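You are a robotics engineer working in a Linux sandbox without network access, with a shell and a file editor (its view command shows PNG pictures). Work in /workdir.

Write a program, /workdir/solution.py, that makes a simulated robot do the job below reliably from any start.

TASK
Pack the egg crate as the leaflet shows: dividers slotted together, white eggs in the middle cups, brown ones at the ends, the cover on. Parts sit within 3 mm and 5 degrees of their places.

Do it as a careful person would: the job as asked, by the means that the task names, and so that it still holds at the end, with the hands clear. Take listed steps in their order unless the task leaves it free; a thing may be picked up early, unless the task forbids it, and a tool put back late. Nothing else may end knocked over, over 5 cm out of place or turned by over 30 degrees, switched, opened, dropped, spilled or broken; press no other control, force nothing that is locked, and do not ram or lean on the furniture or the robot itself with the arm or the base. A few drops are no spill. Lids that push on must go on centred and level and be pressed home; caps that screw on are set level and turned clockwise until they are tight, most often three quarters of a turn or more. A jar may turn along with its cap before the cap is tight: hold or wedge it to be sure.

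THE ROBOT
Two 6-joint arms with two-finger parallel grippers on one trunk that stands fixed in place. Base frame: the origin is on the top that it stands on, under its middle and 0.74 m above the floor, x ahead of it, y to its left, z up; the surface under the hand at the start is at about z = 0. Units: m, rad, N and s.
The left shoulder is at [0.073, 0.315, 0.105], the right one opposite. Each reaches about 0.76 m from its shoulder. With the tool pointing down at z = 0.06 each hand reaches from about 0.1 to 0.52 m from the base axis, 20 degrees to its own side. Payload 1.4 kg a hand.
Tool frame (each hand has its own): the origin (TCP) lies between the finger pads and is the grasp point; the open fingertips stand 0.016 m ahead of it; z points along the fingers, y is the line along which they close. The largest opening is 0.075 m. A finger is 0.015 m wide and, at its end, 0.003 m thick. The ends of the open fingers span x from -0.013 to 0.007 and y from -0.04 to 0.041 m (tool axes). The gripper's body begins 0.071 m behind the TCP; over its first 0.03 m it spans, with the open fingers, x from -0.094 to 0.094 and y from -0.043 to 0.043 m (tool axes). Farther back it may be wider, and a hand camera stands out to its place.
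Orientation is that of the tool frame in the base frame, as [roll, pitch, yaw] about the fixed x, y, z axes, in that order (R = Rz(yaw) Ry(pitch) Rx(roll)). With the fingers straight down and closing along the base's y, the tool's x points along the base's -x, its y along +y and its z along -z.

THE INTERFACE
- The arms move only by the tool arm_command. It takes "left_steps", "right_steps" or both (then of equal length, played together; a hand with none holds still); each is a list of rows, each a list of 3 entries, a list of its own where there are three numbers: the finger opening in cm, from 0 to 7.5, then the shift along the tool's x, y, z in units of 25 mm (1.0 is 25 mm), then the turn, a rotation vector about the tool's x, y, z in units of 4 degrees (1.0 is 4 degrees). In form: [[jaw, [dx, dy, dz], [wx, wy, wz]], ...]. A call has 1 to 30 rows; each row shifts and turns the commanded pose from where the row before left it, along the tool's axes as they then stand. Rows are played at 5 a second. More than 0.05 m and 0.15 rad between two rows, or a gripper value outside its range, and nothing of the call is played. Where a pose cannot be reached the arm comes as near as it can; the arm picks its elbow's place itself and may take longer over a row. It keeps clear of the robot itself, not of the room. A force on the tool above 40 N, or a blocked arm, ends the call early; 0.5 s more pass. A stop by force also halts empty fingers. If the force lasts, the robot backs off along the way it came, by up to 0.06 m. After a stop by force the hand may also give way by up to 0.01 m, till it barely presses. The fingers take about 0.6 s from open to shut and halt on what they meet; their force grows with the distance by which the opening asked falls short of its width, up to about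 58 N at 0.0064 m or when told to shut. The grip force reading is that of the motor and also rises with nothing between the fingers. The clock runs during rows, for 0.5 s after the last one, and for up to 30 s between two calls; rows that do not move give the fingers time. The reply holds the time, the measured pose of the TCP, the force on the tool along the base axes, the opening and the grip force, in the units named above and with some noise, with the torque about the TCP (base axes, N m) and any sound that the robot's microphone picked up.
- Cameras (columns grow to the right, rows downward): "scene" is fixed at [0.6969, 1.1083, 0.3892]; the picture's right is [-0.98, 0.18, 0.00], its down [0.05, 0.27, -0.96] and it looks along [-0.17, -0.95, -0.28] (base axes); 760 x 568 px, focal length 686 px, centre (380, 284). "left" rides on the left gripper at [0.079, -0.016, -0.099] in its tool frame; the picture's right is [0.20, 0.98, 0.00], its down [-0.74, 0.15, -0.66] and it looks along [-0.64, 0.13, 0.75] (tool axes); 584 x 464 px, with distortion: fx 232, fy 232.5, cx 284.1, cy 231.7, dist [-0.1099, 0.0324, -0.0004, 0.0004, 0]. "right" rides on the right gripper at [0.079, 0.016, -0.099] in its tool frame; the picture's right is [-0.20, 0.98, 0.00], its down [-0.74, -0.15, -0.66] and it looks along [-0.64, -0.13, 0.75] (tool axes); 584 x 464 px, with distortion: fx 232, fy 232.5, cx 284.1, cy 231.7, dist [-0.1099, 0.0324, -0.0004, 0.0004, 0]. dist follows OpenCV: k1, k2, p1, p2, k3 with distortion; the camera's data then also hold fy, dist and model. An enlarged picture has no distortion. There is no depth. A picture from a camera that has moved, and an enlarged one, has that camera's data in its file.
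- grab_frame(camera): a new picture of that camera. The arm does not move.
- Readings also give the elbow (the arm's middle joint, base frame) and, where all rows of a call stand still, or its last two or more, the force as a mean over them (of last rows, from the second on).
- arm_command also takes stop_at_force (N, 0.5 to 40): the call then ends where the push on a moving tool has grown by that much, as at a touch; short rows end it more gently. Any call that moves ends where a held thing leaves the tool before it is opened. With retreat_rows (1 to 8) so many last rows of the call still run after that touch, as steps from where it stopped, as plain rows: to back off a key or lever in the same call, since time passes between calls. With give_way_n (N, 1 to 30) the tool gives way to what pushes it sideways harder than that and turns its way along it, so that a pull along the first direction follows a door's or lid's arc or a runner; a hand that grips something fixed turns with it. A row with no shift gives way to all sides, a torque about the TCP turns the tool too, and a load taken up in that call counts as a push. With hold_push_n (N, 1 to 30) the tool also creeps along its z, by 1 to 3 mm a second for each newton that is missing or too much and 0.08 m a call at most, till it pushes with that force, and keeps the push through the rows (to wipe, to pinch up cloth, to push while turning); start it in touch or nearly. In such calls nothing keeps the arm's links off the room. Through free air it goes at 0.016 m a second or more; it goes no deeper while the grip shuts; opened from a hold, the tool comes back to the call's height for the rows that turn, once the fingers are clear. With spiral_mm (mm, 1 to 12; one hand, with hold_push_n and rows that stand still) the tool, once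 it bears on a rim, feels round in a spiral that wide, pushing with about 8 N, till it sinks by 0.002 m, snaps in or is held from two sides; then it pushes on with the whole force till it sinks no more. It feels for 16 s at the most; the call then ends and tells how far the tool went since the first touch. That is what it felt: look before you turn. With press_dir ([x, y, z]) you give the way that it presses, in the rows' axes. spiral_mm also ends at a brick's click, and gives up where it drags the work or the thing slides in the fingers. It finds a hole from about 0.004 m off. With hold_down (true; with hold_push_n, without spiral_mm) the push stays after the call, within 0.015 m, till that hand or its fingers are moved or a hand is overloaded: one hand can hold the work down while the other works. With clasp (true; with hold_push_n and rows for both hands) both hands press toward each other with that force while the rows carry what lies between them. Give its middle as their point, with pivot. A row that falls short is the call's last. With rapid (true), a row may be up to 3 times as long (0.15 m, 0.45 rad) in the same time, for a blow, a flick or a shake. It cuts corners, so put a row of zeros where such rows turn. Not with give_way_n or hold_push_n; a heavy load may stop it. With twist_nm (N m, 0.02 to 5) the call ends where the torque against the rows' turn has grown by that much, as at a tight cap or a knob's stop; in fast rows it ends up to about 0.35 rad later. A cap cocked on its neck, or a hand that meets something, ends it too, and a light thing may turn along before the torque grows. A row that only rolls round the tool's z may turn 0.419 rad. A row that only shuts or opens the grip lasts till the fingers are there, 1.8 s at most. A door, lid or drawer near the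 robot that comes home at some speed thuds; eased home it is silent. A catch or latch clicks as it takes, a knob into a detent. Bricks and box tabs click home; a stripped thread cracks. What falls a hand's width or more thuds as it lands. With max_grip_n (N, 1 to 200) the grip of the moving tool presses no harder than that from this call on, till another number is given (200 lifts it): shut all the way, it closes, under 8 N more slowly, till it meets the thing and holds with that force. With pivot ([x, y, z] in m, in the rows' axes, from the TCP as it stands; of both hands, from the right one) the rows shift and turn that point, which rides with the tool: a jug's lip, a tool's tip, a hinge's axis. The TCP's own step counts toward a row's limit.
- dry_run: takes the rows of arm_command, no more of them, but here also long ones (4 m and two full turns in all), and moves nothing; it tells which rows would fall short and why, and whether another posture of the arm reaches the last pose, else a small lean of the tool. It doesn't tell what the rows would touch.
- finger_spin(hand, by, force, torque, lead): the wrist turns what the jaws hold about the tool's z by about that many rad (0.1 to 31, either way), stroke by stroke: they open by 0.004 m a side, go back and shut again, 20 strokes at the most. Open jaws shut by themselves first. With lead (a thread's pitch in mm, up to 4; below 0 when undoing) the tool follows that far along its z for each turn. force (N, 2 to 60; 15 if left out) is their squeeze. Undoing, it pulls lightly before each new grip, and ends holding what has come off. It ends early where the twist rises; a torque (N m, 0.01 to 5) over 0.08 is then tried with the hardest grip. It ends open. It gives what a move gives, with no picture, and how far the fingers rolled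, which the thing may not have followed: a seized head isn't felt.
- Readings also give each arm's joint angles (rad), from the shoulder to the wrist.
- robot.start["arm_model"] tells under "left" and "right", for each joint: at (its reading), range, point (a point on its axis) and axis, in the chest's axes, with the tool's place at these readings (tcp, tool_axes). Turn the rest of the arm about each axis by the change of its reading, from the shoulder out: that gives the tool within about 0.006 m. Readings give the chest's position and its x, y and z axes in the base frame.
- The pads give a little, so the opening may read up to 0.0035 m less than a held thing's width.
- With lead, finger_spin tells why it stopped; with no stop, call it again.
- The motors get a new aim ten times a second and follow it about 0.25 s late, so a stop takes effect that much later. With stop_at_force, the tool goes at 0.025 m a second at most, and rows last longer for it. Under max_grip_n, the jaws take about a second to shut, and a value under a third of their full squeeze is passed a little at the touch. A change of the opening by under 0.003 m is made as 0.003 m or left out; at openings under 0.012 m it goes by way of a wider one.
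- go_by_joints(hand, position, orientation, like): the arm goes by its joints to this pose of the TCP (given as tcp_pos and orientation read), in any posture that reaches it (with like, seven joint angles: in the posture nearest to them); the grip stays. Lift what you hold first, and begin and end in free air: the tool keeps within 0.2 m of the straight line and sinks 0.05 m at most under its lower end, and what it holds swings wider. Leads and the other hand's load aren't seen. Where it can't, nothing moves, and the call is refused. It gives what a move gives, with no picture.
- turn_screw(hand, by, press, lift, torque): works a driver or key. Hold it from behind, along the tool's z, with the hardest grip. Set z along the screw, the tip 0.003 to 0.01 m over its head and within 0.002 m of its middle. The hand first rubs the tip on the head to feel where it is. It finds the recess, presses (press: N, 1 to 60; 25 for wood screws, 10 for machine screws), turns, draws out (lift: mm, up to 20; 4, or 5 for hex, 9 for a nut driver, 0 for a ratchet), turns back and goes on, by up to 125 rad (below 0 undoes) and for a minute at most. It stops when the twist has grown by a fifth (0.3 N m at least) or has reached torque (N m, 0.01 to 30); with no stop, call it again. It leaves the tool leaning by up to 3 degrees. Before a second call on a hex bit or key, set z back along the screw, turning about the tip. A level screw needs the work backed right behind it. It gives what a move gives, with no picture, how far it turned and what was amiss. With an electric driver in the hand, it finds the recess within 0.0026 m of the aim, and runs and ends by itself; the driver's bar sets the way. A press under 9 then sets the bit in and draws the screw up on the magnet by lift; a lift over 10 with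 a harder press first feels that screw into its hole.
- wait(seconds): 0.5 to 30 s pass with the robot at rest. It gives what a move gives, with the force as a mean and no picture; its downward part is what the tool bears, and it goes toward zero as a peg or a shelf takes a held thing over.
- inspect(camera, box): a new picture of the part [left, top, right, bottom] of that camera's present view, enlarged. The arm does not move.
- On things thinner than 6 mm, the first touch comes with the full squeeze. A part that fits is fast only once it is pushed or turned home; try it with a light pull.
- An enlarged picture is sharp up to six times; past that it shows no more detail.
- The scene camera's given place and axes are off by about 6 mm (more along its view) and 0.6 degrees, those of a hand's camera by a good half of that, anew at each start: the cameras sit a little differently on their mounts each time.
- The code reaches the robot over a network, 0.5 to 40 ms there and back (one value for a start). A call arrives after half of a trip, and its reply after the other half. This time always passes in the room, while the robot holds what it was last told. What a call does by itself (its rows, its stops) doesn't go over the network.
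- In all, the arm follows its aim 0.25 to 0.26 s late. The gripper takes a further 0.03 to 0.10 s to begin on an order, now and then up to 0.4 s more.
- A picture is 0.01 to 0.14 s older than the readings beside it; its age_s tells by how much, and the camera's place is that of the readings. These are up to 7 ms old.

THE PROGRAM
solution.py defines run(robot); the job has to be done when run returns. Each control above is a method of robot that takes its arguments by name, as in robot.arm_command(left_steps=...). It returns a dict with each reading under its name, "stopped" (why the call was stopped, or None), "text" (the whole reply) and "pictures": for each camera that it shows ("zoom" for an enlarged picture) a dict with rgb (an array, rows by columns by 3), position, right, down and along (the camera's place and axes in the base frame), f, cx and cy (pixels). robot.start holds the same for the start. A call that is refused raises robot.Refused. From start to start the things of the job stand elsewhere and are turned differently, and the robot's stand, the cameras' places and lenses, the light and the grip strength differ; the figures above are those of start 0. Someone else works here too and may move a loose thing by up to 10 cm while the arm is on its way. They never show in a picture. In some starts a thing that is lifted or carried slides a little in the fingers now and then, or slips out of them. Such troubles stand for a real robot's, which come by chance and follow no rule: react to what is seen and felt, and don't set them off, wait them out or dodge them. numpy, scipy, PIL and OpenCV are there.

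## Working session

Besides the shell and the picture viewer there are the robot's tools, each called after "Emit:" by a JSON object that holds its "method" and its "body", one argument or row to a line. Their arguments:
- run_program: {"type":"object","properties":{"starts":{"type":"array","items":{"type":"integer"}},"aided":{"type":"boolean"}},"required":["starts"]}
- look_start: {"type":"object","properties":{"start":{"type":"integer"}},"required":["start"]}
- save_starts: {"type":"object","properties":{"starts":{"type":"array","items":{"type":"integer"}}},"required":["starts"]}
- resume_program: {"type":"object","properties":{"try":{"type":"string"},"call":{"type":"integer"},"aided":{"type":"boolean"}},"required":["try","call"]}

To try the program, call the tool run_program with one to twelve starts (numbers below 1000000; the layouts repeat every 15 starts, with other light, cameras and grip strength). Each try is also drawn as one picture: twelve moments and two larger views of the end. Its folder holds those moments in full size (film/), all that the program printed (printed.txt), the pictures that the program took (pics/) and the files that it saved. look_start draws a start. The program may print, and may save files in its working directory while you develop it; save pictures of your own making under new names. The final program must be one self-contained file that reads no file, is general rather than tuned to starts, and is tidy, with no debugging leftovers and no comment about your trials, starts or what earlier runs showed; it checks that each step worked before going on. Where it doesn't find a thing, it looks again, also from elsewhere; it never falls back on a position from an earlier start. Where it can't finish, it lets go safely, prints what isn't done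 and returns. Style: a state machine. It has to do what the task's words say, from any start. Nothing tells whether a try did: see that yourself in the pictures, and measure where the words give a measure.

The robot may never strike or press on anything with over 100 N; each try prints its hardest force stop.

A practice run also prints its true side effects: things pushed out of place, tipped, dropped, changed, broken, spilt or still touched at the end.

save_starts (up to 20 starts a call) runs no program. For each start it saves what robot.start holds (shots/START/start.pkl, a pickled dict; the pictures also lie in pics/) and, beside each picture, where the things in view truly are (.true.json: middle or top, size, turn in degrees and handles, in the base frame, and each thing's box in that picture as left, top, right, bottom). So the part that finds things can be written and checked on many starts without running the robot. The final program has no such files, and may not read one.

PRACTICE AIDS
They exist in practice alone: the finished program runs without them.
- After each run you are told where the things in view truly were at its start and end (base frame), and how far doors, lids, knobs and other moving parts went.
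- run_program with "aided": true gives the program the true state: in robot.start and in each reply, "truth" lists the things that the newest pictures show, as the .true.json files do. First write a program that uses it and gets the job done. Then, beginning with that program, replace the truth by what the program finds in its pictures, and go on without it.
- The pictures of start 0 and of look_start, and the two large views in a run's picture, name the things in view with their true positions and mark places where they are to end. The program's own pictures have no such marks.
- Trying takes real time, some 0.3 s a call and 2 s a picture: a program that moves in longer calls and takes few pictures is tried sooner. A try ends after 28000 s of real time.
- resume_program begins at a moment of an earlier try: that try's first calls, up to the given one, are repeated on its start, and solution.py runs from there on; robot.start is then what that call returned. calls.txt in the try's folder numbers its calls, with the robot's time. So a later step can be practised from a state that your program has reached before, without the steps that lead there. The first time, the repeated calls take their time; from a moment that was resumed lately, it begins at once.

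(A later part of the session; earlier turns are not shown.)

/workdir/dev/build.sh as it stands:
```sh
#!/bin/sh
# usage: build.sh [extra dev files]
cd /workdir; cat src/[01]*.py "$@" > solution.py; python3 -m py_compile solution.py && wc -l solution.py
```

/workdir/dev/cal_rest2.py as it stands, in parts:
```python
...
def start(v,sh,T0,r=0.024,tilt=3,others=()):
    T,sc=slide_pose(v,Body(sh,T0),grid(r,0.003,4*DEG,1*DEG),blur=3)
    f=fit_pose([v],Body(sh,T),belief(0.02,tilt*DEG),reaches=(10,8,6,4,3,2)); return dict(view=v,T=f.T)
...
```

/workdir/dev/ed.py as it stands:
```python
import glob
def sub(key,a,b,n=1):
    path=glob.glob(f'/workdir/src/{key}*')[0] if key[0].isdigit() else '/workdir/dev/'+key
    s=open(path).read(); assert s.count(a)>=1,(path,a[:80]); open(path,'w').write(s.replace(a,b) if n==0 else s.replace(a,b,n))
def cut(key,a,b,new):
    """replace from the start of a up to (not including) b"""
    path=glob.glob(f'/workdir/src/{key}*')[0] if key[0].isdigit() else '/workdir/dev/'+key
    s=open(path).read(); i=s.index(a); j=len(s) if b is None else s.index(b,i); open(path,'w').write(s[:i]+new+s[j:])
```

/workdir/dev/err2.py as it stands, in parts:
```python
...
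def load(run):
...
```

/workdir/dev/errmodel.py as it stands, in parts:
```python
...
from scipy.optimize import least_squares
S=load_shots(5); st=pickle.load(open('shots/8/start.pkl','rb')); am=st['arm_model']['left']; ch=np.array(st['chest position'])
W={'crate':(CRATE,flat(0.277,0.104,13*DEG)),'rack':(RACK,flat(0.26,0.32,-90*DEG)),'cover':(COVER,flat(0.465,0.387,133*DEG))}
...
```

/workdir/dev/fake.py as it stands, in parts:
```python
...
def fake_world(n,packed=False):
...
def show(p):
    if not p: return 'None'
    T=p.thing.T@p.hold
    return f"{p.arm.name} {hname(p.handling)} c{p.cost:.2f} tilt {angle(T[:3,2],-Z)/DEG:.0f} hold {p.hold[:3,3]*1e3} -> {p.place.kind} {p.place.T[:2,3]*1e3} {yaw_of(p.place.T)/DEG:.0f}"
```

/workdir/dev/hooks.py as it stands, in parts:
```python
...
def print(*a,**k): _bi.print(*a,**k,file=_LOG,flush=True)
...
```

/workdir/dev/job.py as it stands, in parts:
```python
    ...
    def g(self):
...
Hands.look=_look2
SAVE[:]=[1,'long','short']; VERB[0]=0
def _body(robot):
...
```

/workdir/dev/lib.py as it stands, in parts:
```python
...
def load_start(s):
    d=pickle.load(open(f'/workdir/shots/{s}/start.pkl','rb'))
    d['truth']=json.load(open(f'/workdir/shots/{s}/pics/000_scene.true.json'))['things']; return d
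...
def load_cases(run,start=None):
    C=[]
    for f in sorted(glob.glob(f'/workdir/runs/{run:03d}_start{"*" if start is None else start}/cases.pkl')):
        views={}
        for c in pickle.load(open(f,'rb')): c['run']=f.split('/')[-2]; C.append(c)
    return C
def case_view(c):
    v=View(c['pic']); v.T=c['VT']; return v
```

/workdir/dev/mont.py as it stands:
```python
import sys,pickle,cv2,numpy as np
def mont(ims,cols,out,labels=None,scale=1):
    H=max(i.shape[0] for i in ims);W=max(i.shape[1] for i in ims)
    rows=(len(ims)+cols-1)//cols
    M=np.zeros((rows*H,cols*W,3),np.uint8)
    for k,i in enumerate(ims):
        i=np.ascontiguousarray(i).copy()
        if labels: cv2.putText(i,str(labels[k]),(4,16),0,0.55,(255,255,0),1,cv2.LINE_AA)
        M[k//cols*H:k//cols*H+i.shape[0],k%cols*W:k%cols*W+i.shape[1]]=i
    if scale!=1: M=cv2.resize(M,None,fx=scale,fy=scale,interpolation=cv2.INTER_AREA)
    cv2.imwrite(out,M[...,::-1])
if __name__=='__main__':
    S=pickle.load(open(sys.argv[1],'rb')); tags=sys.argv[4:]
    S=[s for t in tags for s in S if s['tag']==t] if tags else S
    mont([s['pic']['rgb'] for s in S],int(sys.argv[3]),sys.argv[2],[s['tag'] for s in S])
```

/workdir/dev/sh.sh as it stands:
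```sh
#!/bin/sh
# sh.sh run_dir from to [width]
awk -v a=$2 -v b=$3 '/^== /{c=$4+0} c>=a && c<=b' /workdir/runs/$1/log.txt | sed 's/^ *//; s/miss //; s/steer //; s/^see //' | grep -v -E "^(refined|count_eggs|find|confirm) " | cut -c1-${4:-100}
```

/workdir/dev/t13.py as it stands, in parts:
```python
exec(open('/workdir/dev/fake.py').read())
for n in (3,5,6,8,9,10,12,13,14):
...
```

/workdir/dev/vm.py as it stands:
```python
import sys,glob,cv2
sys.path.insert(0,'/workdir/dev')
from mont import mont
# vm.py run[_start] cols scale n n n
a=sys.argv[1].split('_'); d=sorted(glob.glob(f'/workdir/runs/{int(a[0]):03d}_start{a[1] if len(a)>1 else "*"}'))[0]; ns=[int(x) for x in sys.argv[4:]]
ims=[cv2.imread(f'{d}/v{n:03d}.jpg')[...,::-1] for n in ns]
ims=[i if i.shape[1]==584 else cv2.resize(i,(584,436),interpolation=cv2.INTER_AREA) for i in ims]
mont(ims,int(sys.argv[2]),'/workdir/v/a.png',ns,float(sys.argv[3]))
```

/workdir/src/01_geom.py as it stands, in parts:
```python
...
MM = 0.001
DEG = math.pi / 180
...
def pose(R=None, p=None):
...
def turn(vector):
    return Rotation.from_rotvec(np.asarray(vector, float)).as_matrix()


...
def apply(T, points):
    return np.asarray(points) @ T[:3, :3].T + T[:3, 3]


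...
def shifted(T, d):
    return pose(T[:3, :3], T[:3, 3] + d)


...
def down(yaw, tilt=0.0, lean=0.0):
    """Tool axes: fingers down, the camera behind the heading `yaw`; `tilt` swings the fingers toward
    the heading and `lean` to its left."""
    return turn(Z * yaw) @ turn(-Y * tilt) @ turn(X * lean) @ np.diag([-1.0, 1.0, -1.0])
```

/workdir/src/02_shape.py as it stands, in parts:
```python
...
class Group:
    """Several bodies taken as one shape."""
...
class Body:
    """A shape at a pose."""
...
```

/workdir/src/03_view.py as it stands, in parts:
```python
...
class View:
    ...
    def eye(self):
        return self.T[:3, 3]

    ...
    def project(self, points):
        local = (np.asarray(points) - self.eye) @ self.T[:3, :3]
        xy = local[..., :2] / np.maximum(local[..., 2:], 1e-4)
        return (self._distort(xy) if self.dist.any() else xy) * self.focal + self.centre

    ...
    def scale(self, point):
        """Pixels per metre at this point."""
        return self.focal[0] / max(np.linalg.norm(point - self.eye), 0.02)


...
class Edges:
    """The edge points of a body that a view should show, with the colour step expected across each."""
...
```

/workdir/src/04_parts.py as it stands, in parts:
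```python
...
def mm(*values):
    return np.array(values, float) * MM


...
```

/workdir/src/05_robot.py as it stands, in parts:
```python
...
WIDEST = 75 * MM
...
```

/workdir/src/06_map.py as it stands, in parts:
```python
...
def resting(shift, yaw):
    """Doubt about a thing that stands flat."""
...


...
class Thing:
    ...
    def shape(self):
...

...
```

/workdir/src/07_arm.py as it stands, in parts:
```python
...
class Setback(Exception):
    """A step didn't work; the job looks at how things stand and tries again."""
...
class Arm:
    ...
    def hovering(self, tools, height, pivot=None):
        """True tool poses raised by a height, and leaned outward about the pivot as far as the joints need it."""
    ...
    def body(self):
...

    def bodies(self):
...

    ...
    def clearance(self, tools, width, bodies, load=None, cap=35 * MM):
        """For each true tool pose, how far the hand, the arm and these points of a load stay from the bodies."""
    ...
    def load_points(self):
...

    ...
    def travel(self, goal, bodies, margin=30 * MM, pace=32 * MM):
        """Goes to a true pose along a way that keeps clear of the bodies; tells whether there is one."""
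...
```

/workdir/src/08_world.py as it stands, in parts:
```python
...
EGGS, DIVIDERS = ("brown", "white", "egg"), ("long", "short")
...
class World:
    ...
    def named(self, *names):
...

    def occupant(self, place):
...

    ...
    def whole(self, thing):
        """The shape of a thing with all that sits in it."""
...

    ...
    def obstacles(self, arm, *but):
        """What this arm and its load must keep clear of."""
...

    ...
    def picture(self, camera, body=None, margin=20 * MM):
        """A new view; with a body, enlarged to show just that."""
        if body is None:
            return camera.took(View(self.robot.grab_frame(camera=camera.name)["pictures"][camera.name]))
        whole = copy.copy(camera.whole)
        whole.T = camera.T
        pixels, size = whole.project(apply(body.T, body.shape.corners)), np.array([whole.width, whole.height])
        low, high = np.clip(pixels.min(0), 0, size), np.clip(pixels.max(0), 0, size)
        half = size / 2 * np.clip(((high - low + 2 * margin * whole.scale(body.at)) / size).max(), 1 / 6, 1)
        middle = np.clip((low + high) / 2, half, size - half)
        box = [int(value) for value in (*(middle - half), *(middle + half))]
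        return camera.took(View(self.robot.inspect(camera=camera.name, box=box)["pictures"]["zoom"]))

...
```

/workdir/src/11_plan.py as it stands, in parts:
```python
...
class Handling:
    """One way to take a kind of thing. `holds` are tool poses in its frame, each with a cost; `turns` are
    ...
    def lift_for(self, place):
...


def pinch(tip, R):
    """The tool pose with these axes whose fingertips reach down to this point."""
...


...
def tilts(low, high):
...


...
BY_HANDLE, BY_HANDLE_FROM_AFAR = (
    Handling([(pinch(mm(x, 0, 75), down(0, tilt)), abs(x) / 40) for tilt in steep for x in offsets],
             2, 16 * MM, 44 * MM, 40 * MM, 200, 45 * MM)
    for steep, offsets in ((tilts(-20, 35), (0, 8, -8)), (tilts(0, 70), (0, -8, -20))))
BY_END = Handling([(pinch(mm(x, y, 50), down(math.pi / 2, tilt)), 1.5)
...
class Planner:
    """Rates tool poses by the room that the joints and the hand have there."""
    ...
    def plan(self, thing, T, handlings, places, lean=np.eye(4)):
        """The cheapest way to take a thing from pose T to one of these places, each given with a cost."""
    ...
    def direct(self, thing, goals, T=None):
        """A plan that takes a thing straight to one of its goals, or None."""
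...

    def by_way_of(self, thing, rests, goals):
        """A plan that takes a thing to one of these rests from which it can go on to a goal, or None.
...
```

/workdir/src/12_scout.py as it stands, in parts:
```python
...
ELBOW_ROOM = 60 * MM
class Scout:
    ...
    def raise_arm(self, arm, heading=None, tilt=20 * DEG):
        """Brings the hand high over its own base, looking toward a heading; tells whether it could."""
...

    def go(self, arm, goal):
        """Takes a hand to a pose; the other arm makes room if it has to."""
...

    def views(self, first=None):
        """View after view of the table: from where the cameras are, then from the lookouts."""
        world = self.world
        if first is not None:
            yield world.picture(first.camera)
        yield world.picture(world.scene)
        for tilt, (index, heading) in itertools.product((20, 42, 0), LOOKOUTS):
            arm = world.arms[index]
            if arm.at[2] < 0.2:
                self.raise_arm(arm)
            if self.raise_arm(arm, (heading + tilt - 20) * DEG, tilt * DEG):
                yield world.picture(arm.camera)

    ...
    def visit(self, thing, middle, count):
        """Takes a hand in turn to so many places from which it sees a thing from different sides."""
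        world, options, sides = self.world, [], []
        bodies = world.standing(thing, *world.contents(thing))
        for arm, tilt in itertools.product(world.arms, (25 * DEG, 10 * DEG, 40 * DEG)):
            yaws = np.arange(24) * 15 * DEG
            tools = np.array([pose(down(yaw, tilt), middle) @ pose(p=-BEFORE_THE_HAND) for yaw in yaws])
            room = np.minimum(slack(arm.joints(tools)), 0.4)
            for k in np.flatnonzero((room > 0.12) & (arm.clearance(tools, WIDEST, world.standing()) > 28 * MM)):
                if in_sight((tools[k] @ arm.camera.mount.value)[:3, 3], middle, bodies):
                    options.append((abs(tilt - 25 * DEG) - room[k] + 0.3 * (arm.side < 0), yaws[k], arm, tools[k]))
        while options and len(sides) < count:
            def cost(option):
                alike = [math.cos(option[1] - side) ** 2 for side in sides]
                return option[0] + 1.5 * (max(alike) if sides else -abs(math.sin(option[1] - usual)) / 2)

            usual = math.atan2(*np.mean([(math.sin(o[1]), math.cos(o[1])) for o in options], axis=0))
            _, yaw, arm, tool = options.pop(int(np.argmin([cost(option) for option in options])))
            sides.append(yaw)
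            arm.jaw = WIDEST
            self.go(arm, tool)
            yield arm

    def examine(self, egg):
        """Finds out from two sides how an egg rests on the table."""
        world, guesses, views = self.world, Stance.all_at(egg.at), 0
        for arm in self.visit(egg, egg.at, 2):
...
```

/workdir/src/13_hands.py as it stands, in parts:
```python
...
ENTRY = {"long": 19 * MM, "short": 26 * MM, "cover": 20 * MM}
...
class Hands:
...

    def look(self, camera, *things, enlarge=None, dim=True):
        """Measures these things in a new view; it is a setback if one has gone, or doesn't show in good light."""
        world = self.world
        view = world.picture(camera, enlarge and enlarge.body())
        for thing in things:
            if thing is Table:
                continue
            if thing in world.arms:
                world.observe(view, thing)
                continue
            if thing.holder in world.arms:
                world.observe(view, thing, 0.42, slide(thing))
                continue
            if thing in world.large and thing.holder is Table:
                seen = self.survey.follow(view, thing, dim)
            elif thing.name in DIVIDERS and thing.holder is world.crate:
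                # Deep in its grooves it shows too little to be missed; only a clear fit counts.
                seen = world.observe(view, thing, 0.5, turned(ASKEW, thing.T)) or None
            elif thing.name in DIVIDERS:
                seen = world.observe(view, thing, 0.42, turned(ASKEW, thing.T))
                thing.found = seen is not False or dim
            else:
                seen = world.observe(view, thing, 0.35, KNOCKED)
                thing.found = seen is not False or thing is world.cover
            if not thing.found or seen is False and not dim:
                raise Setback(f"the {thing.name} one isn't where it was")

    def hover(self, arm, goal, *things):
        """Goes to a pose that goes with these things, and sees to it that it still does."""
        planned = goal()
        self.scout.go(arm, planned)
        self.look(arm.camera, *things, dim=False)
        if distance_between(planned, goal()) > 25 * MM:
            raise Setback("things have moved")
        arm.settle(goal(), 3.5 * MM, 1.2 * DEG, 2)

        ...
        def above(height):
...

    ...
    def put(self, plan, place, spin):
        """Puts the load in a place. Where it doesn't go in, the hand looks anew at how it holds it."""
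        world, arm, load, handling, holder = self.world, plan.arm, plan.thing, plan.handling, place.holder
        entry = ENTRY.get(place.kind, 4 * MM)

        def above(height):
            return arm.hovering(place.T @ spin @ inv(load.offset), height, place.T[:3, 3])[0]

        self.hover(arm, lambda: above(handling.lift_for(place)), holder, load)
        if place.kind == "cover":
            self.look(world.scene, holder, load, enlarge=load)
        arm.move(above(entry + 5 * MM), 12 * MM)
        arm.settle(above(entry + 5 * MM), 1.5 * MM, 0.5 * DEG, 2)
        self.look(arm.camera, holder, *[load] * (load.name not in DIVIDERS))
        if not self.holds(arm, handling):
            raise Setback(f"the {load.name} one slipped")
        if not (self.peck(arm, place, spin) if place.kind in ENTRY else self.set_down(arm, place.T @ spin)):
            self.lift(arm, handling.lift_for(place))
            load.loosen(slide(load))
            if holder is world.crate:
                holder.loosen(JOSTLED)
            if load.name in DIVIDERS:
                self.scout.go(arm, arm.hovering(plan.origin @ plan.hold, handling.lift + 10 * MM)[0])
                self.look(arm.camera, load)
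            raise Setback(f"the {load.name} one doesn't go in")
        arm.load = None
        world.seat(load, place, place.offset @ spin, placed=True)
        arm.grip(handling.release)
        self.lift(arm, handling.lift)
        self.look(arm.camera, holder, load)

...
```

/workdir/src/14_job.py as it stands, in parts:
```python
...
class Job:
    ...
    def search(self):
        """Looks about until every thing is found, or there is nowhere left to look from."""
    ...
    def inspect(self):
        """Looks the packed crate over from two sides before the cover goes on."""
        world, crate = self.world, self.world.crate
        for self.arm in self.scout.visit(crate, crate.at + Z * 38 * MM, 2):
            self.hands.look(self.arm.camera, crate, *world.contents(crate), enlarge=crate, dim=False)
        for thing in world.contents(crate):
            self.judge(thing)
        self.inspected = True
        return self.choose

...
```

```bash
cd /workdir; sh dev/sh.sh 031_start5 388 425 200 | head -70; sed -n '398,404p' runs/031_start5/calls.txt | cut -c1-300
```

```text
== choose call 400 cpu 81
PLAN left white at [90.7  15.65 38.32] BY_SHELL cost 1.54 tilt 20 -> white [371.96 254.1   40.87]
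== take call 400 cpu 81
v143 left left: s0.91 n58 (-0.0 -0.1 0.0 | 0.04 -0.04 0.02)
v143 left board: s0.87 n104 (-2.3 1.1 1.0 | 0.01 0.41 -0.03)
v143 left white: s0.98 n63 (0.8 0.0 -0.1 | 0.12 1.08 -0.17)
v144 left board: s0.69 n82 (1.1 -0.2 -0.8 | -0.35 0.26 0.32)
v144 left white: s0.92 n47 (0.5 -0.1 -1.1 | -0.36 0.31 -0.16)
grip (0, 14) -> 41.4 11.5
Setback: the left arm stopped: stopped in row 9 (left hand): the held thing left the tool; the commanded pose is now the measured one.
== recover call 411 cpu 82
== choose call 412 cpu 82
== search call 412 cpu 82
v145 left left: s0.90 n47 (0.0 0.1 0.6 | -0.01 0.04 0.02)
v145 left rack: s0.00 n0 (0.0 0.0 0.0 | 0.01 0.00 -0.00)
v145 left board: s0.98 n157 (0.1 1.3 1.6 | 0.22 0.10 0.17)
v145 left crate: s0.00 n0 (0.0 0.0 -0.0 | 0.01 -0.00 -0.00)
v145 left cover: s0.00 n0 (0.0 0.0 -0.0 | 0.01 0.00 -0.00)
v145 left leaflet: s0.00 n0 (0.0 0.0 -0.0 | 0.01 -0.00 0.01)
v146 left board: s0.97 n156 (0.2 0.6 1.3 | 0.23 -0.05 0.08)
v147 scene rack: s0.92 n270 (-0.0 -0.1 0.1 | 0.01 0.03 0.05)
v147 scene board: s0.77 n213 (-0.3 -0.1 0.8 | 0.02 0.14 -0.01)
v147 scene crate: s0.77 n420 (0.5 1.7 0.1 | 0.05 0.06 -0.08)
v147 scene cover: s0.69 n439 (-0.3 0.7 0.1 | 0.03 -0.06 0.01)
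v147 scene leaflet: s0.98 n221 (-0.2 0.0 0.0 | 0.12 -0.02 0.10)
v148 scene board: s0.44 n153 (-0.1 1.5 0.7 | -0.16 0.28 -0.33)
v149 scene crate: s0.88 n481 (0.4 1.9 1.3 | 0.02 -0.05 -0.02)
missing [] leaf 11/-0.7 cove 9/-0.2 crat 17/-4.2 long 279/-4.2 shor 313/85.8 shor 255/85.8 b10 w11 b10 b133 b238 w306(tilt 84/0 h65)
== choose call 418 cpu 86
Setback: the right arm finds no free way.
== recover call 420 cpu 91
== choose call 420 cpu 91
Setback: the right arm finds no free way.
== recover call 421 cpu 96
== choose call 421 cpu 96
Setback: the right arm finds no free way.
== recover call 422 cpu 101
== choose call 422 cpu 101
Setback: the right arm finds no free way.
== recover call 423 cpu 106
== choose call 423 cpu 106
Setback: the right arm finds no free way.
== recover call 424 cpu 111
== retire call 424 cpu 111
Not done: brown, white, white, brown, cover not in place.
398 653.5 s arm_command
399 655.6 s arm_command
400 655.6 s grab_frame
401 660.8 s arm_command
402 660.8 s grab_frame
403 662.3 s arm_command
404 664.0 s arm_command
```

```bash
cd /workdir; python3 dev/vm.py 31_5 2 1 39 40 54 56; grep -n -E "HELD long|long( wide)?: s|Setback" runs/031_start5/log.txt | sed -n '13,40p' | cut -c1-110
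```

```text
242:   see v55 left long wide: s0.56 n99 (-2.7 -1.6 -2.8 | -4.19 5.04 1.50)
243:   HELD long est-true [-0.66  0.4  -2.47] yaw 1.2 tilt 3/6.8
244:Setback: things have moved.
249:   see v56 left long: s0.54 n97 (-0.6 -0.7 0.8 | -0.16 0.21 0.15)
250:   see v56 left long wide: s0.56 n100 (-0.9 -1.0 0.9 | -0.28 0.41 0.21)
251:   HELD long est-true [-0.38  1.   -2.2 ] yaw 1.8 tilt 4/0.6
253:   HELD long est-true [-0.3   0.41 -2.42] yaw 1.2 tilt 5/0.2
286:   see v70 left long: s0.64 n115 (-0.7 -0.2 0.3 | 0.33 0.04 0.38)
287:Setback: the long one doesn't go in.
292:   see v71 left long: s0.68 n124 (0.9 0.2 -0.3 | 0.29 -0.20 -0.44)
293:   HELD long est-true [-0.87  0.7  -2.73] yaw 1.6 tilt 5/0.4
295:   HELD long est-true [-0.9   1.08 -2.78] yaw 1.9 tilt 5/0.4
328:   see v85 left long: s0.63 n102 (3.0 2.6 3.0 | 4.97 -5.60 -1.55)
329:Setback: the long one doesn't go in.
334:   see v86 left long: s0.57 n94 (0.4 -0.3 -0.1 | -0.62 -0.13 -0.25)
335:   see v86 left long wide: s0.60 n95 (2.1 1.1 0.3 | 0.81 -1.63 -0.83)
336:   HELD long est-true [ 1.66  0.91 -0.74] yaw 0.3 tilt 2/0.6
338:   HELD long est-true [ 1.89  0.77 -0.53] yaw 0.7 tilt 1/0.6
368:   see v100 left long: s0.60 n95 (0.4 -0.1 2.1 | 1.48 -1.76 -0.07)
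369:   see v100 left long wide: s0.56 n101 (-2.7 -1.8 -2.0 | -3.88 3.97 1.81)
370:Setback: the long one doesn't go in.
375:   see v101 left long: s0.50 n84 (0.0 0.4 -3.0 | -0.97 1.01 0.03)
376:   see v101 left long wide: s0.54 n86 (1.7 1.3 0.9 | 1.22 -1.28 -0.48)
377:   HELD long est-true [ 0.25  0.39 -0.55] yaw 0.4 tilt 3/1.5
379:   HELD long est-true [ 0.21  0.6  -0.94] yaw 0.1 tilt 1/0.5
408:   see v112 left long: s0.29 n99 (0.6 -0.0 -0.1 | 0.27 0.22 -0.01)
409:   see v112 left long wide: s0.41 n109 (-2.5 -0.8 -11.8 | -4.63 4.68 1.00)
575:Setback: the left arm stopped: stopped in row 9 (left hand): the held thing left the tool; the commanded p
```

View /workdir/v/a.png

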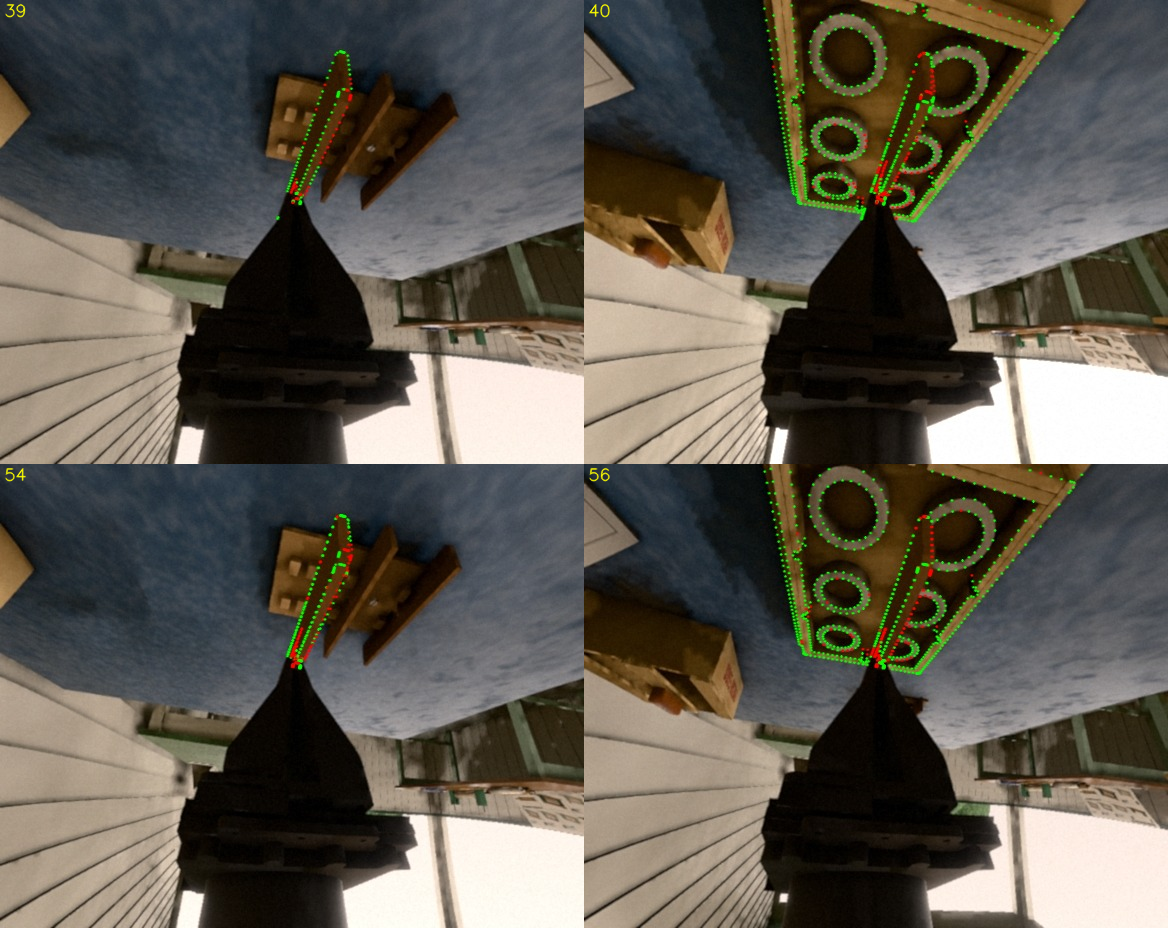

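```bash
cd /workdir; cat > /tmp/t.py <<'EOF'
exec(open('/workdir/dev/lib.py').read())
C=[c for c in load_cases(31,5) if c['held'] and c['name']=='long']
print([(c['n'],round(c['s'],2)) for c in C])
c=[c for c in C if c['n']==40][0]; t=c['truth']; t=t['things'] if isinstance(t,dict) else t
print([x for x in t if 'long' in x['name'] or 'egg crate' in x['name']])
ims=[]
for n in (39,40):
    c=[c for c in C if c['n']==n][0]; v=case_view(c); v.rgb=np.clip((v.rgb/255.)**0.6*300,0,255).astype(np.uint8)
    im=cv2.resize(v.rgb[40:215,275:365],None,fx=5,fy=5,interpolation=cv2.INTER_CUBIC); 
    b=Body(c['body'].shape,c['fit']); e=Edges(case_view(c),b,c['others']); px=v.project(apply(b.T,e.points)); f,m=e.search(b.T,1.5,0.6)
    for p,q,k in zip(px,f,m):
        a=((p-(275,40)+.5)*5-.5); cv2.circle(im,(int(a[0]*16),int(a[1]*16)),20,(0,255,0) if k>.4 else (255,0,0),-1,cv2.LINE_AA,4)
    ims.append(im)
cv2.imwrite('/workdir/v/a.png',np.hstack(ims)[...,::-1])
EOF
python3 /tmp/t.py
```

```text
[(39, 0.63), (40, 0.56), (40, 0.57), (54, 0.58), (54, 0.59), (55, 0.58), (55, 0.56), (56, 0.54), (56, 0.56), (70, 0.64), (71, 0.68), (85, 0.63), (86, 0.57), (86, 0.6), (100, 0.6), (100, 0.56), (101, 0.5), (101, 0.54)]
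[{'name': 'egg crate', 'centre': [0.408, 0.227, 0.014], 'size': [0.214, 0.154, 0.027], 'yaw': -135.0, 'tilt': 0, 'foot_top_z': [0.0, 0.027]}, {'name': 'long divider', 'centre': [0.408, 0.227, 0.078], 'size': [0.183, 0.004, 0.026], 'yaw': -136.0, 'tilt': 2, 'foot_top_z': [0.062, 0.093]}]
```

View /workdir/v/a.png

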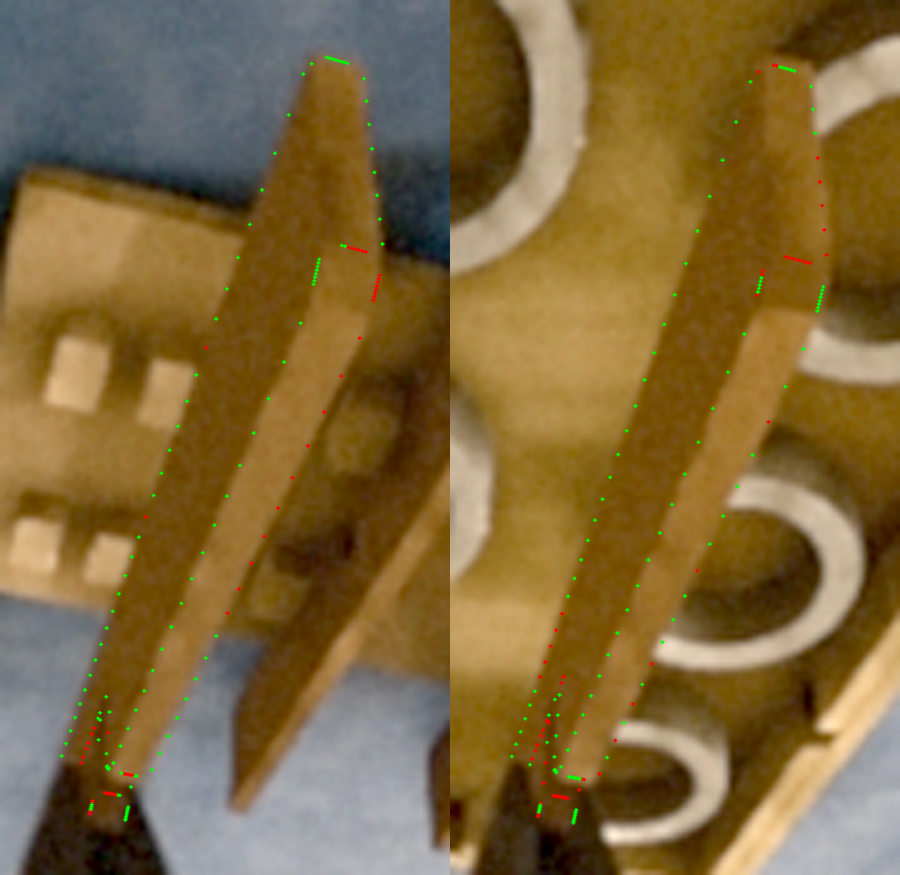

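```bash
cd /workdir; cat src/05_robot.py | head -135; cat > /tmp/t.py <<'EOF'
exec(open('/workdir/dev/fake.py').read())
print(json.dumps(load_start(5)['arm_model']['left'])[:900])
w=fake_world(5,1); P=Planner(w); e=w.named('white')[0]
goals=[(g,0) for g in w.goals if g.kind==e.name]; rests=goals+[(c,0) for c in w.cups if not w.occupant(c)]
e.put(Table,pose(turn(Z*65*DEG)@turn(Y*84*DEG),[-.107,.239,.021]),resting(1e-3,.01))
print(show(P.direct(e,goals)),show(P.by_way_of(e,rests,goals)))
EOF
python3 /tmp/t.py
```

```text
# ---------------------------------------------------------------- the robot's build

SIDES = {"left": 1, "right": -1}
SHOULDER = mm(60, 300, 105)
SHOULDER_OFFSET, UPPER_ARM, FOREARM, WRIST_LINK = mm(20, 264, 252.2, 74)
CRANK = 0.2402
WRIST = mm(-44, 0, -166.3)
# Joints: swing, shoulder, elbow, wrist pitch, wrist bend, roll.
JOINT_LOW = np.array([-2.5, -1.536, 0.17, -1.536, -1.536, -2.059])
JOINT_HIGH = np.array([2.5, 2.059, 2.814, 1.536, 1.536, 2.059])
# With the elbow straighter than this, the hand is slow to come to rest where its readings say.
STRETCHED = 0.45
SAG_PER_METRE = np.array([[0, 1.5, 0, 0, 0, 0], [0, 1.5, 2, 0, 0, 0], [0, 1.5, 2, 2.5, 0, 0]]) * DEG
STAND_TILT = -1.1 * DEG
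WIDEST = 75 * MM
TIP = 16 * MM
# Cross-sections of a finger: z, then its span in x and in y from the pad's face.
FINGER_LEVELS = mm((16, -7.1, 5.3, 0, 2.7), (-11.1, -29.3, 6, 0.6, 7.3), (-50.7, -63.1, 6.7, 3.3, 23.6))


def shoulder(side):
    return SHOULDER * (1, side, 1)


def inverse_kinematics(T, side):
    """Joint angles for tool poses; out of reach, the elbow is beyond its limits."""
    x, z = T[..., :3, 0], T[..., :3, 2]
    wrist = T[..., :3, 3] + T[..., :3, :3] @ WRIST - shoulder(side)
    heading = np.arctan2(wrist[..., 1], wrist[..., 0])
    out = np.stack([np.cos(heading), np.sin(heading), 0 * heading], -1)
    bend = np.arcsin(np.clip((z * np.cross(Z, out)).sum(-1), -1, 1))
    pitch = np.arctan2((z * out).sum(-1), z[..., 2]) % (2 * math.pi)
    r = np.hypot(wrist[..., 0], wrist[..., 1]) - SHOULDER_OFFSET - WRIST_LINK * np.sin(pitch)
    h = wrist[..., 2] - WRIST_LINK * np.cos(pitch)
    cosine = (r * r + h * h - UPPER_ARM ** 2 - FOREARM ** 2) / (2 * UPPER_ARM * FOREARM)
    elbow = np.arccos(np.clip(cosine, -1, 1))
    lift = np.arctan2(r, h) - np.arctan2(FOREARM * np.sin(elbow), UPPER_ARM + FOREARM * np.cos(elbow))
    x0 = out * np.cos(pitch)[..., None] - Z * np.sin(pitch)[..., None]
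    roll = np.arctan2((np.cross(x0, x) * z).sum(-1), (x0 * x).sum(-1))
    return np.stack([heading, lift, elbow, pitch - lift - elbow - CRANK, bend, roll], -1)


def forward_kinematics(q, side):
    """Tool poses for joint angles, and the corners of the arm from the shoulder to the wrist."""
    heading, lift, elbow, pitch, bend, roll = np.moveaxis(np.asarray(q)[..., None], -2, 0)
    pitch = pitch + lift + elbow + CRANK
    out = X * np.cos(heading) + Y * np.sin(heading)
    joints = [shoulder(side) + SHOULDER_OFFSET * out]
    links = ((UPPER_ARM, lift), (FOREARM * math.sin(CRANK), lift + elbow + CRANK - math.pi / 2),
             (FOREARM * math.cos(CRANK), lift + elbow + CRANK), (WRIST_LINK, pitch))
    for length, slope in links:
        joints.append(joints[-1] + length * (out * np.sin(slope) + Z * np.cos(slope)))
    z = (out * np.sin(pitch) + Z * np.cos(pitch)) * np.cos(bend) + np.cross(Z, out) * np.sin(bend)
    x0 = out * np.cos(pitch) - Z * np.sin(pitch)
    x = x0 * np.cos(roll) + np.cross(z, x0) * np.sin(roll)
    T = np.zeros(x.shape[:-1] + (4, 4))
    T[..., :3, :3], T[..., 3, 3] = np.stack([x, np.cross(z, x), z], -1), 1
    T[..., :3, 3] = joints[-1] - T[..., :3, :3] @ WRIST
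    return T, np.stack(joints, -2)


def slack(q):
    """How far the joints are from their nearest limit; negative out of reach."""
    return np.minimum(q - JOINT_LOW, JOINT_HIGH - q).min(-1)


def leaned(tools, pivots, side, strained, leans):
    """Tool poses leaned outward about their pivots, by one angle after the other while they are `strained`."""
    axes, result = unit(np.cross(tools[:, :3, 3] - shoulder(side), Z)), tools.copy()
    for lean in leans:
        some = np.flatnonzero(strained(result))
        if not len(some):
            break
        R = turn(axes[some] * lean)
        result[some, :3, :3] = R @ tools[some, :3, :3]
        result[some, :3, 3] = np.einsum("nij,nj->ni", R, (tools[:, :3, 3] - pivots)[some]) + pivots[some]
    return result


def sag(q):
    """How far the joints give under the arm's weight, unseen by their readings."""
    slopes = np.cumsum(q[..., 1:4], -1) + (0, 0, CRANK)
    return (np.sin(slopes) * (UPPER_ARM, FOREARM, 130 * MM)) @ SAG_PER_METRE


@functools.lru_cache(maxsize=64)
def hand_shape(width, side):
    """The gripper at this opening; only the fingers carry edge points."""
    shape, half = Shape(), width / 2
    for s in (-1, 1):
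        for levels in zip(FINGER_LEVELS, FINGER_LEVELS[1:]):
            shape.hull([(x, s * (half + y), z) for z, x0, x1, y0, y1 in levels for x in (x0, x1) for y in (y0, y1)],
                       HAND, 2 * MM)
        shape.box(mm(-90, 14), s * np.array([0, half + 28 * MM]), mm(-72, -52), HAND, 0)
    shape.box(mm(-94, 14), mm(-48, 48), mm(-96, -72), HAND, 0)
    shape.box(mm(-78, -10), mm(-36, 36), mm(-136, -96), HAND, 0)
    shape.box(mm(-120, -10), mm(-36, 36), mm(-200, -136), HAND, 0)
    return shape.box(mm(82, 106), mm(-14, 14) - side * 16 * MM, mm(-130, -103), HAND, 0)


@functools.lru_cache(maxsize=64)
def hand_points(width, side):
    """Points over the gripper's surface, closest at the fingertips."""
    points = []
    for z in mm(16, 11, 5, -2, -11, -24, -37, -50.7):
        x0, x1, y0, y1 = (np.interp(-z, -FINGER_LEVELS[:, 0], FINGER_LEVELS[:, k]) for k in range(1, 5))
        points += [(x, s * (width / 2 + y), z) for x in np.linspace(x0, x1, 4) for y in (y0, y1) for s in (-1, 1)]
    ys = np.linspace(-1, 1, 5)
    points += itertools.product(np.linspace(-90, 14, 5) * MM, ys * (width / 2 + 28 * MM), mm(-54, -72))
    points += itertools.product(np.linspace(-94, 14, 3) * MM, ys[::2] * 48 * MM, mm(-74, -98))
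    points += itertools.product(mm(-124, -65, -4), mm(-42, 42), mm(-134, -200))
    points += itertools.product(mm(20, 50, 76, 94, 112), mm(-19, 0, 19) - side * 16 * MM, mm(-134, -92))
    return np.array(points)


def limb(a, b, radius):
    """An eight-sided bar from a to b."""
    ring = [(radius * math.cos(t), radius * math.sin(t)) for t in np.arange(8) * math.pi / 4]
    ends = (-0.6 * radius, np.linalg.norm(b - a) + 0.6 * radius)
    return Body(Shape().hull([(x, y, z) for x, y in ring for z in ends], HAND, 0), pose(swing(Z, b - a), a))


LIMB_RADIUS = 42 * MM
TRUNK = [limb(mm(0, 0, 0), mm(0, 0, 45), 50 * MM), limb(mm(0, 0, 70), mm(-170, 0, 540), 30 * MM)]
TRUNK += [limb(shoulder(side) * (1, 1, 0), shoulder(side), 55 * MM) for side in SIDES.values()]
{"at": [-0.94597, 0.04206, 0.0, 1.79315, 1.29957, 1.58511, -0.94632], "range": [[-2.58309, 3.01942], [-1.53589, 2.05949], [0.0, 0.0], [0.03491, 3.05433], [-1.53589, 1.53589], [0.03491, 3.10669], [-2.05949, 2.05949]], "point": [[0.06, 0.3, -0.0409], [0.0717, 0.3162, 0.0], [0.0717, 0.3162, 0.0], [0.0782, 0.3252, 0.2638], [0.2257, 0.5297, 0.2577], [0.2491, 0.5622, 0.1839], [0.2257, 0.5306, 0.1484]], "axis": [[0.0, 0.0, -1.0], [-0.811, 0.585, 0.0], [0.0, 0.0, 0.0], [-0.811, 0.585, 0.0], [-0.811, 0.585, 0.0], [0.585, 0.811, 0.0067], [0.0077, -0.0139, 0.9999]], "slides": [false, false, false, false, false, false, false], "tcp": [0.1807, 0.5325, 0.0177], "tool_axes": [[-1.0, 0.0002, 0.0077], [0.0004, 0.9999, 0.0139], [-0.0077, 0.0139, -0.9999]]}
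None left BY_SHELL c4.48 tilt 16 hold [-7.727 -2.071  7.   ] -> egg [211.    125.309] -135
```

View /workdir/runs/031_start5/film.png

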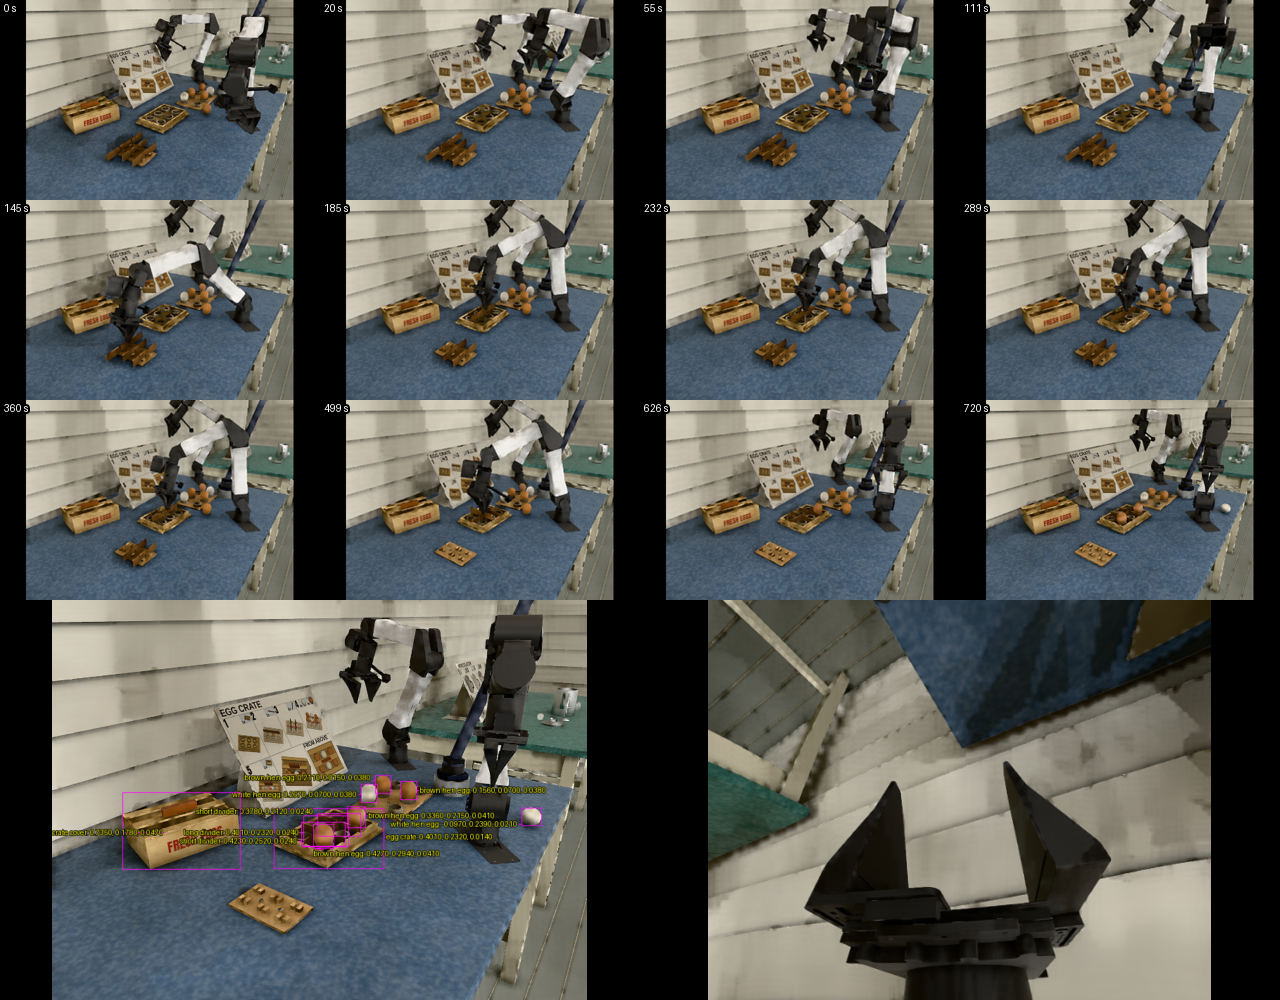

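```bash
cd /workdir; python3 -c "
import pickle
d=pickle.load(open('shots/5/start.pkl','rb'))['arm_model']
for s in ('left','right'): print(d[s]['range'][0],d[s]['axis'][0])"; sh dev/sh.sh 031_start3 290 330 130 | grep -v "^z " | head -50; grep -n -i "scene cover" runs/031_start?/log.txt | grep -v wide | awk -F: '$2>150' | cut -c1-130
```

```text
[-2.58309, 3.01942] [0.0, 0.0, -1.0]
[-2.58309, 3.01942] [0.0, 0.0, 1.0]
== choose call 292 cpu 65
v88 left crate: s0.83 n270 (-0.5 1.1 -1.3 | -0.01 0.34 0.09)
v88 left rack: s0.76 n115 (0.6 -0.6 0.8 | 0.09 -0.18 -0.06)
v89 left crate: s0.82 n166 (-2.0 0.4 0.4 | 0.05 0.02 0.06)
v89 left rack: s0.48 n12 (0.1 -0.2 -0.2 | -0.01 0.01 -0.03)
PLAN left cover at [806.88 329.98  -0.1 ] BY_HANDLE_FROM_AFAR cost 6.10 tilt 70 -> spot [340. 570.   0.]
== take call 297 cpu 67
v90 left left: s0.77 n120 (-0.1 -0.0 -0.1 | -0.04 0.06 -0.05)
v90 left cover: s0.64 n197 (0.3 -2.9 -2.3 | 0.06 0.40 0.08)
v90 left cover wide: s0.63 n195 (0.3 -2.9 -2.3 | 0.07 0.39 0.09)
v91 left cover: s0.57 n27 (0.7 0.4 -0.4 | 0.05 -0.07 0.02)
grip (0, 200) -> 25.1 57.8
grip (0.044,) -> 44.0 0.0
Setback: the grip on the cover one failed.
== recover call 308 cpu 68
== choose call 309 cpu 68
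v92 left crate: s0.75 n206 (-0.5 -0.1 -1.1 | -0.01 0.32 -0.01)
v92 left rack: s0.75 n45 (-0.3 0.5 1.4 | 0.16 -0.03 -0.02)
v93 left crate: s0.85 n169 (-0.9 0.5 0.5 | 0.03 -0.05 0.09)
v93 left rack: s0.83 n98 (-0.1 -0.4 0.5 | 0.03 -0.20 -0.04)
PLAN left cover at [807.07 329.63  -0.17] BY_HANDLE_FROM_AFAR cost 6.52 tilt 70 -> spot [340. 570.   0.]
== take call 314 cpu 71
v94 left left: s0.70 n108 (-0.1 -0.1 -0.1 | -0.09 0.03 -0.01)
v94 left cover: s0.61 n210 (0.2 -2.3 -1.5 | 0.08 0.36 0.39)
v94 left cover wide: s0.61 n209 (0.2 -2.3 -1.4 | 0.08 0.36 0.39)
v95 left cover: s0.62 n31 (0.1 0.5 -0.4 | -0.07 -0.06 0.11)
grip (0, 200) -> 15.5 58.1
v96 left cover: s0.62 n24 (1.2 -0.3 0.3 | -0.13 -0.01 -0.23)
v96 left cover wide: s0.62 n24 (0.8 -0.3 -0.4 | -0.24 0.35 -0.18)
cover TRUE d[ 5.01 -1.91 -0.61] tilt 1 (est 0.6)
== put call 327 cpu 73
v97 left cover: s0.67 n26 (0.1 -0.1 -0.1 | -0.05 0.07 0.03)
v98 left cover: s0.51 n20 (0.1 -0.2 -0.1 | -0.03 0.11 -0.00)
v98 left cover wide: s0.50 n20 (-0.7 -0.4 -1.4 | -0.24 0.79 -0.02)
grip (0.04,) -> 39.7 0.0
v99 left cover: s0.68 n216 (3.3 1.4 -0.6 | -0.12 0.04 -0.49)
cover TRUE d[ 3.43 -4.7  -0.92] tilt 0 (est 0.0)
runs/031_start1/log.txt:384:   see v91 scene cover: s0.71 n392 (-0.3 -0.1 0.6 | -0.04 -0.03 -0.15)
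runs/031_start2/log.txt:354:   see v82 scene cover: s0.80 n449 (0.7 1.9 0.2 | -0.12 0.42 -0.02)
runs/031_start3/log.txt:445:   see v104 scene cover: s0.75 n532 (-1.2 -0.7 0.7 | -0.04 0.10 -0.12)
runs/031_start4/log.txt:400:   see v91 scene cover: s0.66 n408 (1.3 -0.5 -0.3 | -0.50 -0.11 -0.26)
runs/031_start5/log.txt:591:   see v147 scene cover: s0.69 n439 (-0.3 0.7 0.1 | 0.03 -0.06 0.01)
runs/031_start7/log.txt:361:   see v81 scene cover: s0.85 n605 (-0.5 0.1 -0.0 | -0.22 0.06 0.09)
```

```bash
cd /workdir; cat > /tmp/e.py <<'EOF'
exec(open('/workdir/dev/ed.py').read())
sub('13','def look(self, camera, *things, enlarge=None, dim=True):','def look(self, camera, *things, enlarge=False, dim=True):')
sub('13','view = world.picture(camera, enlarge and enlarge.body())','view = world.picture(camera, Body(Group([thing.body() for thing in things]), np.eye(4)) if enlarge else None)')
sub('13','''        self.hover(arm, lambda: above(handling.lift_for(place)), holder, load)
        if place.kind == "cover":
            self.look(world.scene, holder, load, enlarge=load)
''','''        self.hover(arm, lambda: above(handling.lift_for(place)), holder, *[load] * (place.kind not in ENTRY))
        if place.kind in ENTRY:
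            # The hand's camera sees only the near part of a large load, and that nearly edge on.
            self.look(world.scene, holder, load, enlarge=True)
            self.look(arm.camera, load)
''')
sub('13','''            if load.name in DIVIDERS:
                self.scout.go(arm, arm.hovering(plan.origin @ plan.hold, handling.lift + 10 * MM)[0])
                self.look(arm.camera, load)
''','')
sub('14','enlarge=crate, dim','enlarge=True, dim')
sub('08','''        pixels, size = whole.project(apply(body.T, body.shape.corners)), np.array([whole.width, whole.height])
''','''        corners = apply(body.T, body.shape.corners)
        pixels, size = whole.project(corners), np.array([whole.width, whole.height])
''')
sub('08','whole.scale(body.at)','whole.scale(corners.mean(0))')
sub('11','''    Handling([(pinch(mm(x, 0, 75), down(0, tilt)), abs(x) / 40) for tilt in steep for x in offsets],
             2, 16 * MM, 44 * MM, 40 * MM, 200, 45 * MM)
    for steep, offsets in ((tilts(-20, 35), (0, 8, -8)), (tilts(0, 70), (0, -8, -20))))''','''    Handling([(pinch(mm(x, 0, z), down(0, tilt)), abs(x) / 40) for tilt in steep for x in offsets],
             2, 16 * MM, 44 * MM, 40 * MM, 200, 45 * MM)
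    for steep, offsets, z in ((tilts(-20, 35), (0, 8, -8), 75), (tilts(0, 70), (0, -8, -20), 78)))''')
cut('12','    def go(','    def views(','''    def reach(self, arm, goal):
        """Takes a hand to a pose, the other arm making room if it has to; tells whether there was a way."""
        world, other = self.world, self.world.other(arm)
        room = arm.clearance(shifted(goal, Z * ELBOW_ROOM)[None], WIDEST, other.bodies(), arm.load_points(), ELBOW_ROOM)[0]
        if room >= ELBOW_ROOM and arm.travel(goal, world.obstacles(arm)):
            return True
        self.raise_arm(other, other.side * 60 * DEG)
        return arm.travel(goal, world.obstacles(arm))

''')
sub('13','''        self.scout.go(arm, planned)
''','''        if not self.scout.reach(arm, planned):
            raise Setback(f"the {arm.name} arm finds no free way")
''')
sub('12','''            sides.append(yaw)
            arm.jaw = WIDEST
            self.go(arm, tool)
            yield arm
''','''            arm.jaw = WIDEST
            if self.reach(arm, tool):
                sides.append(yaw)
                yield arm
            else:
                options = [option for option in options if option[2] is not arm or math.cos(option[1] - yaw) < 0.8]
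''')
sub('job.py',"SAVE[:]=[1,'long','short']","SAVE[:]=[1,'long','short','cover']")
EOF
python3 /tmp/e.py; grep -n "\.go(" src/*.py; sh dev/build.sh dev/hooks.py dev/job.py; grep -n "" runs/031_start5/calls.txt | sed -n 1,3p
```

```text
2415 solution.py
1:1 0.1 s grab_frame
2:2 0.8 s inspect
3:3 2.2 s inspect
```

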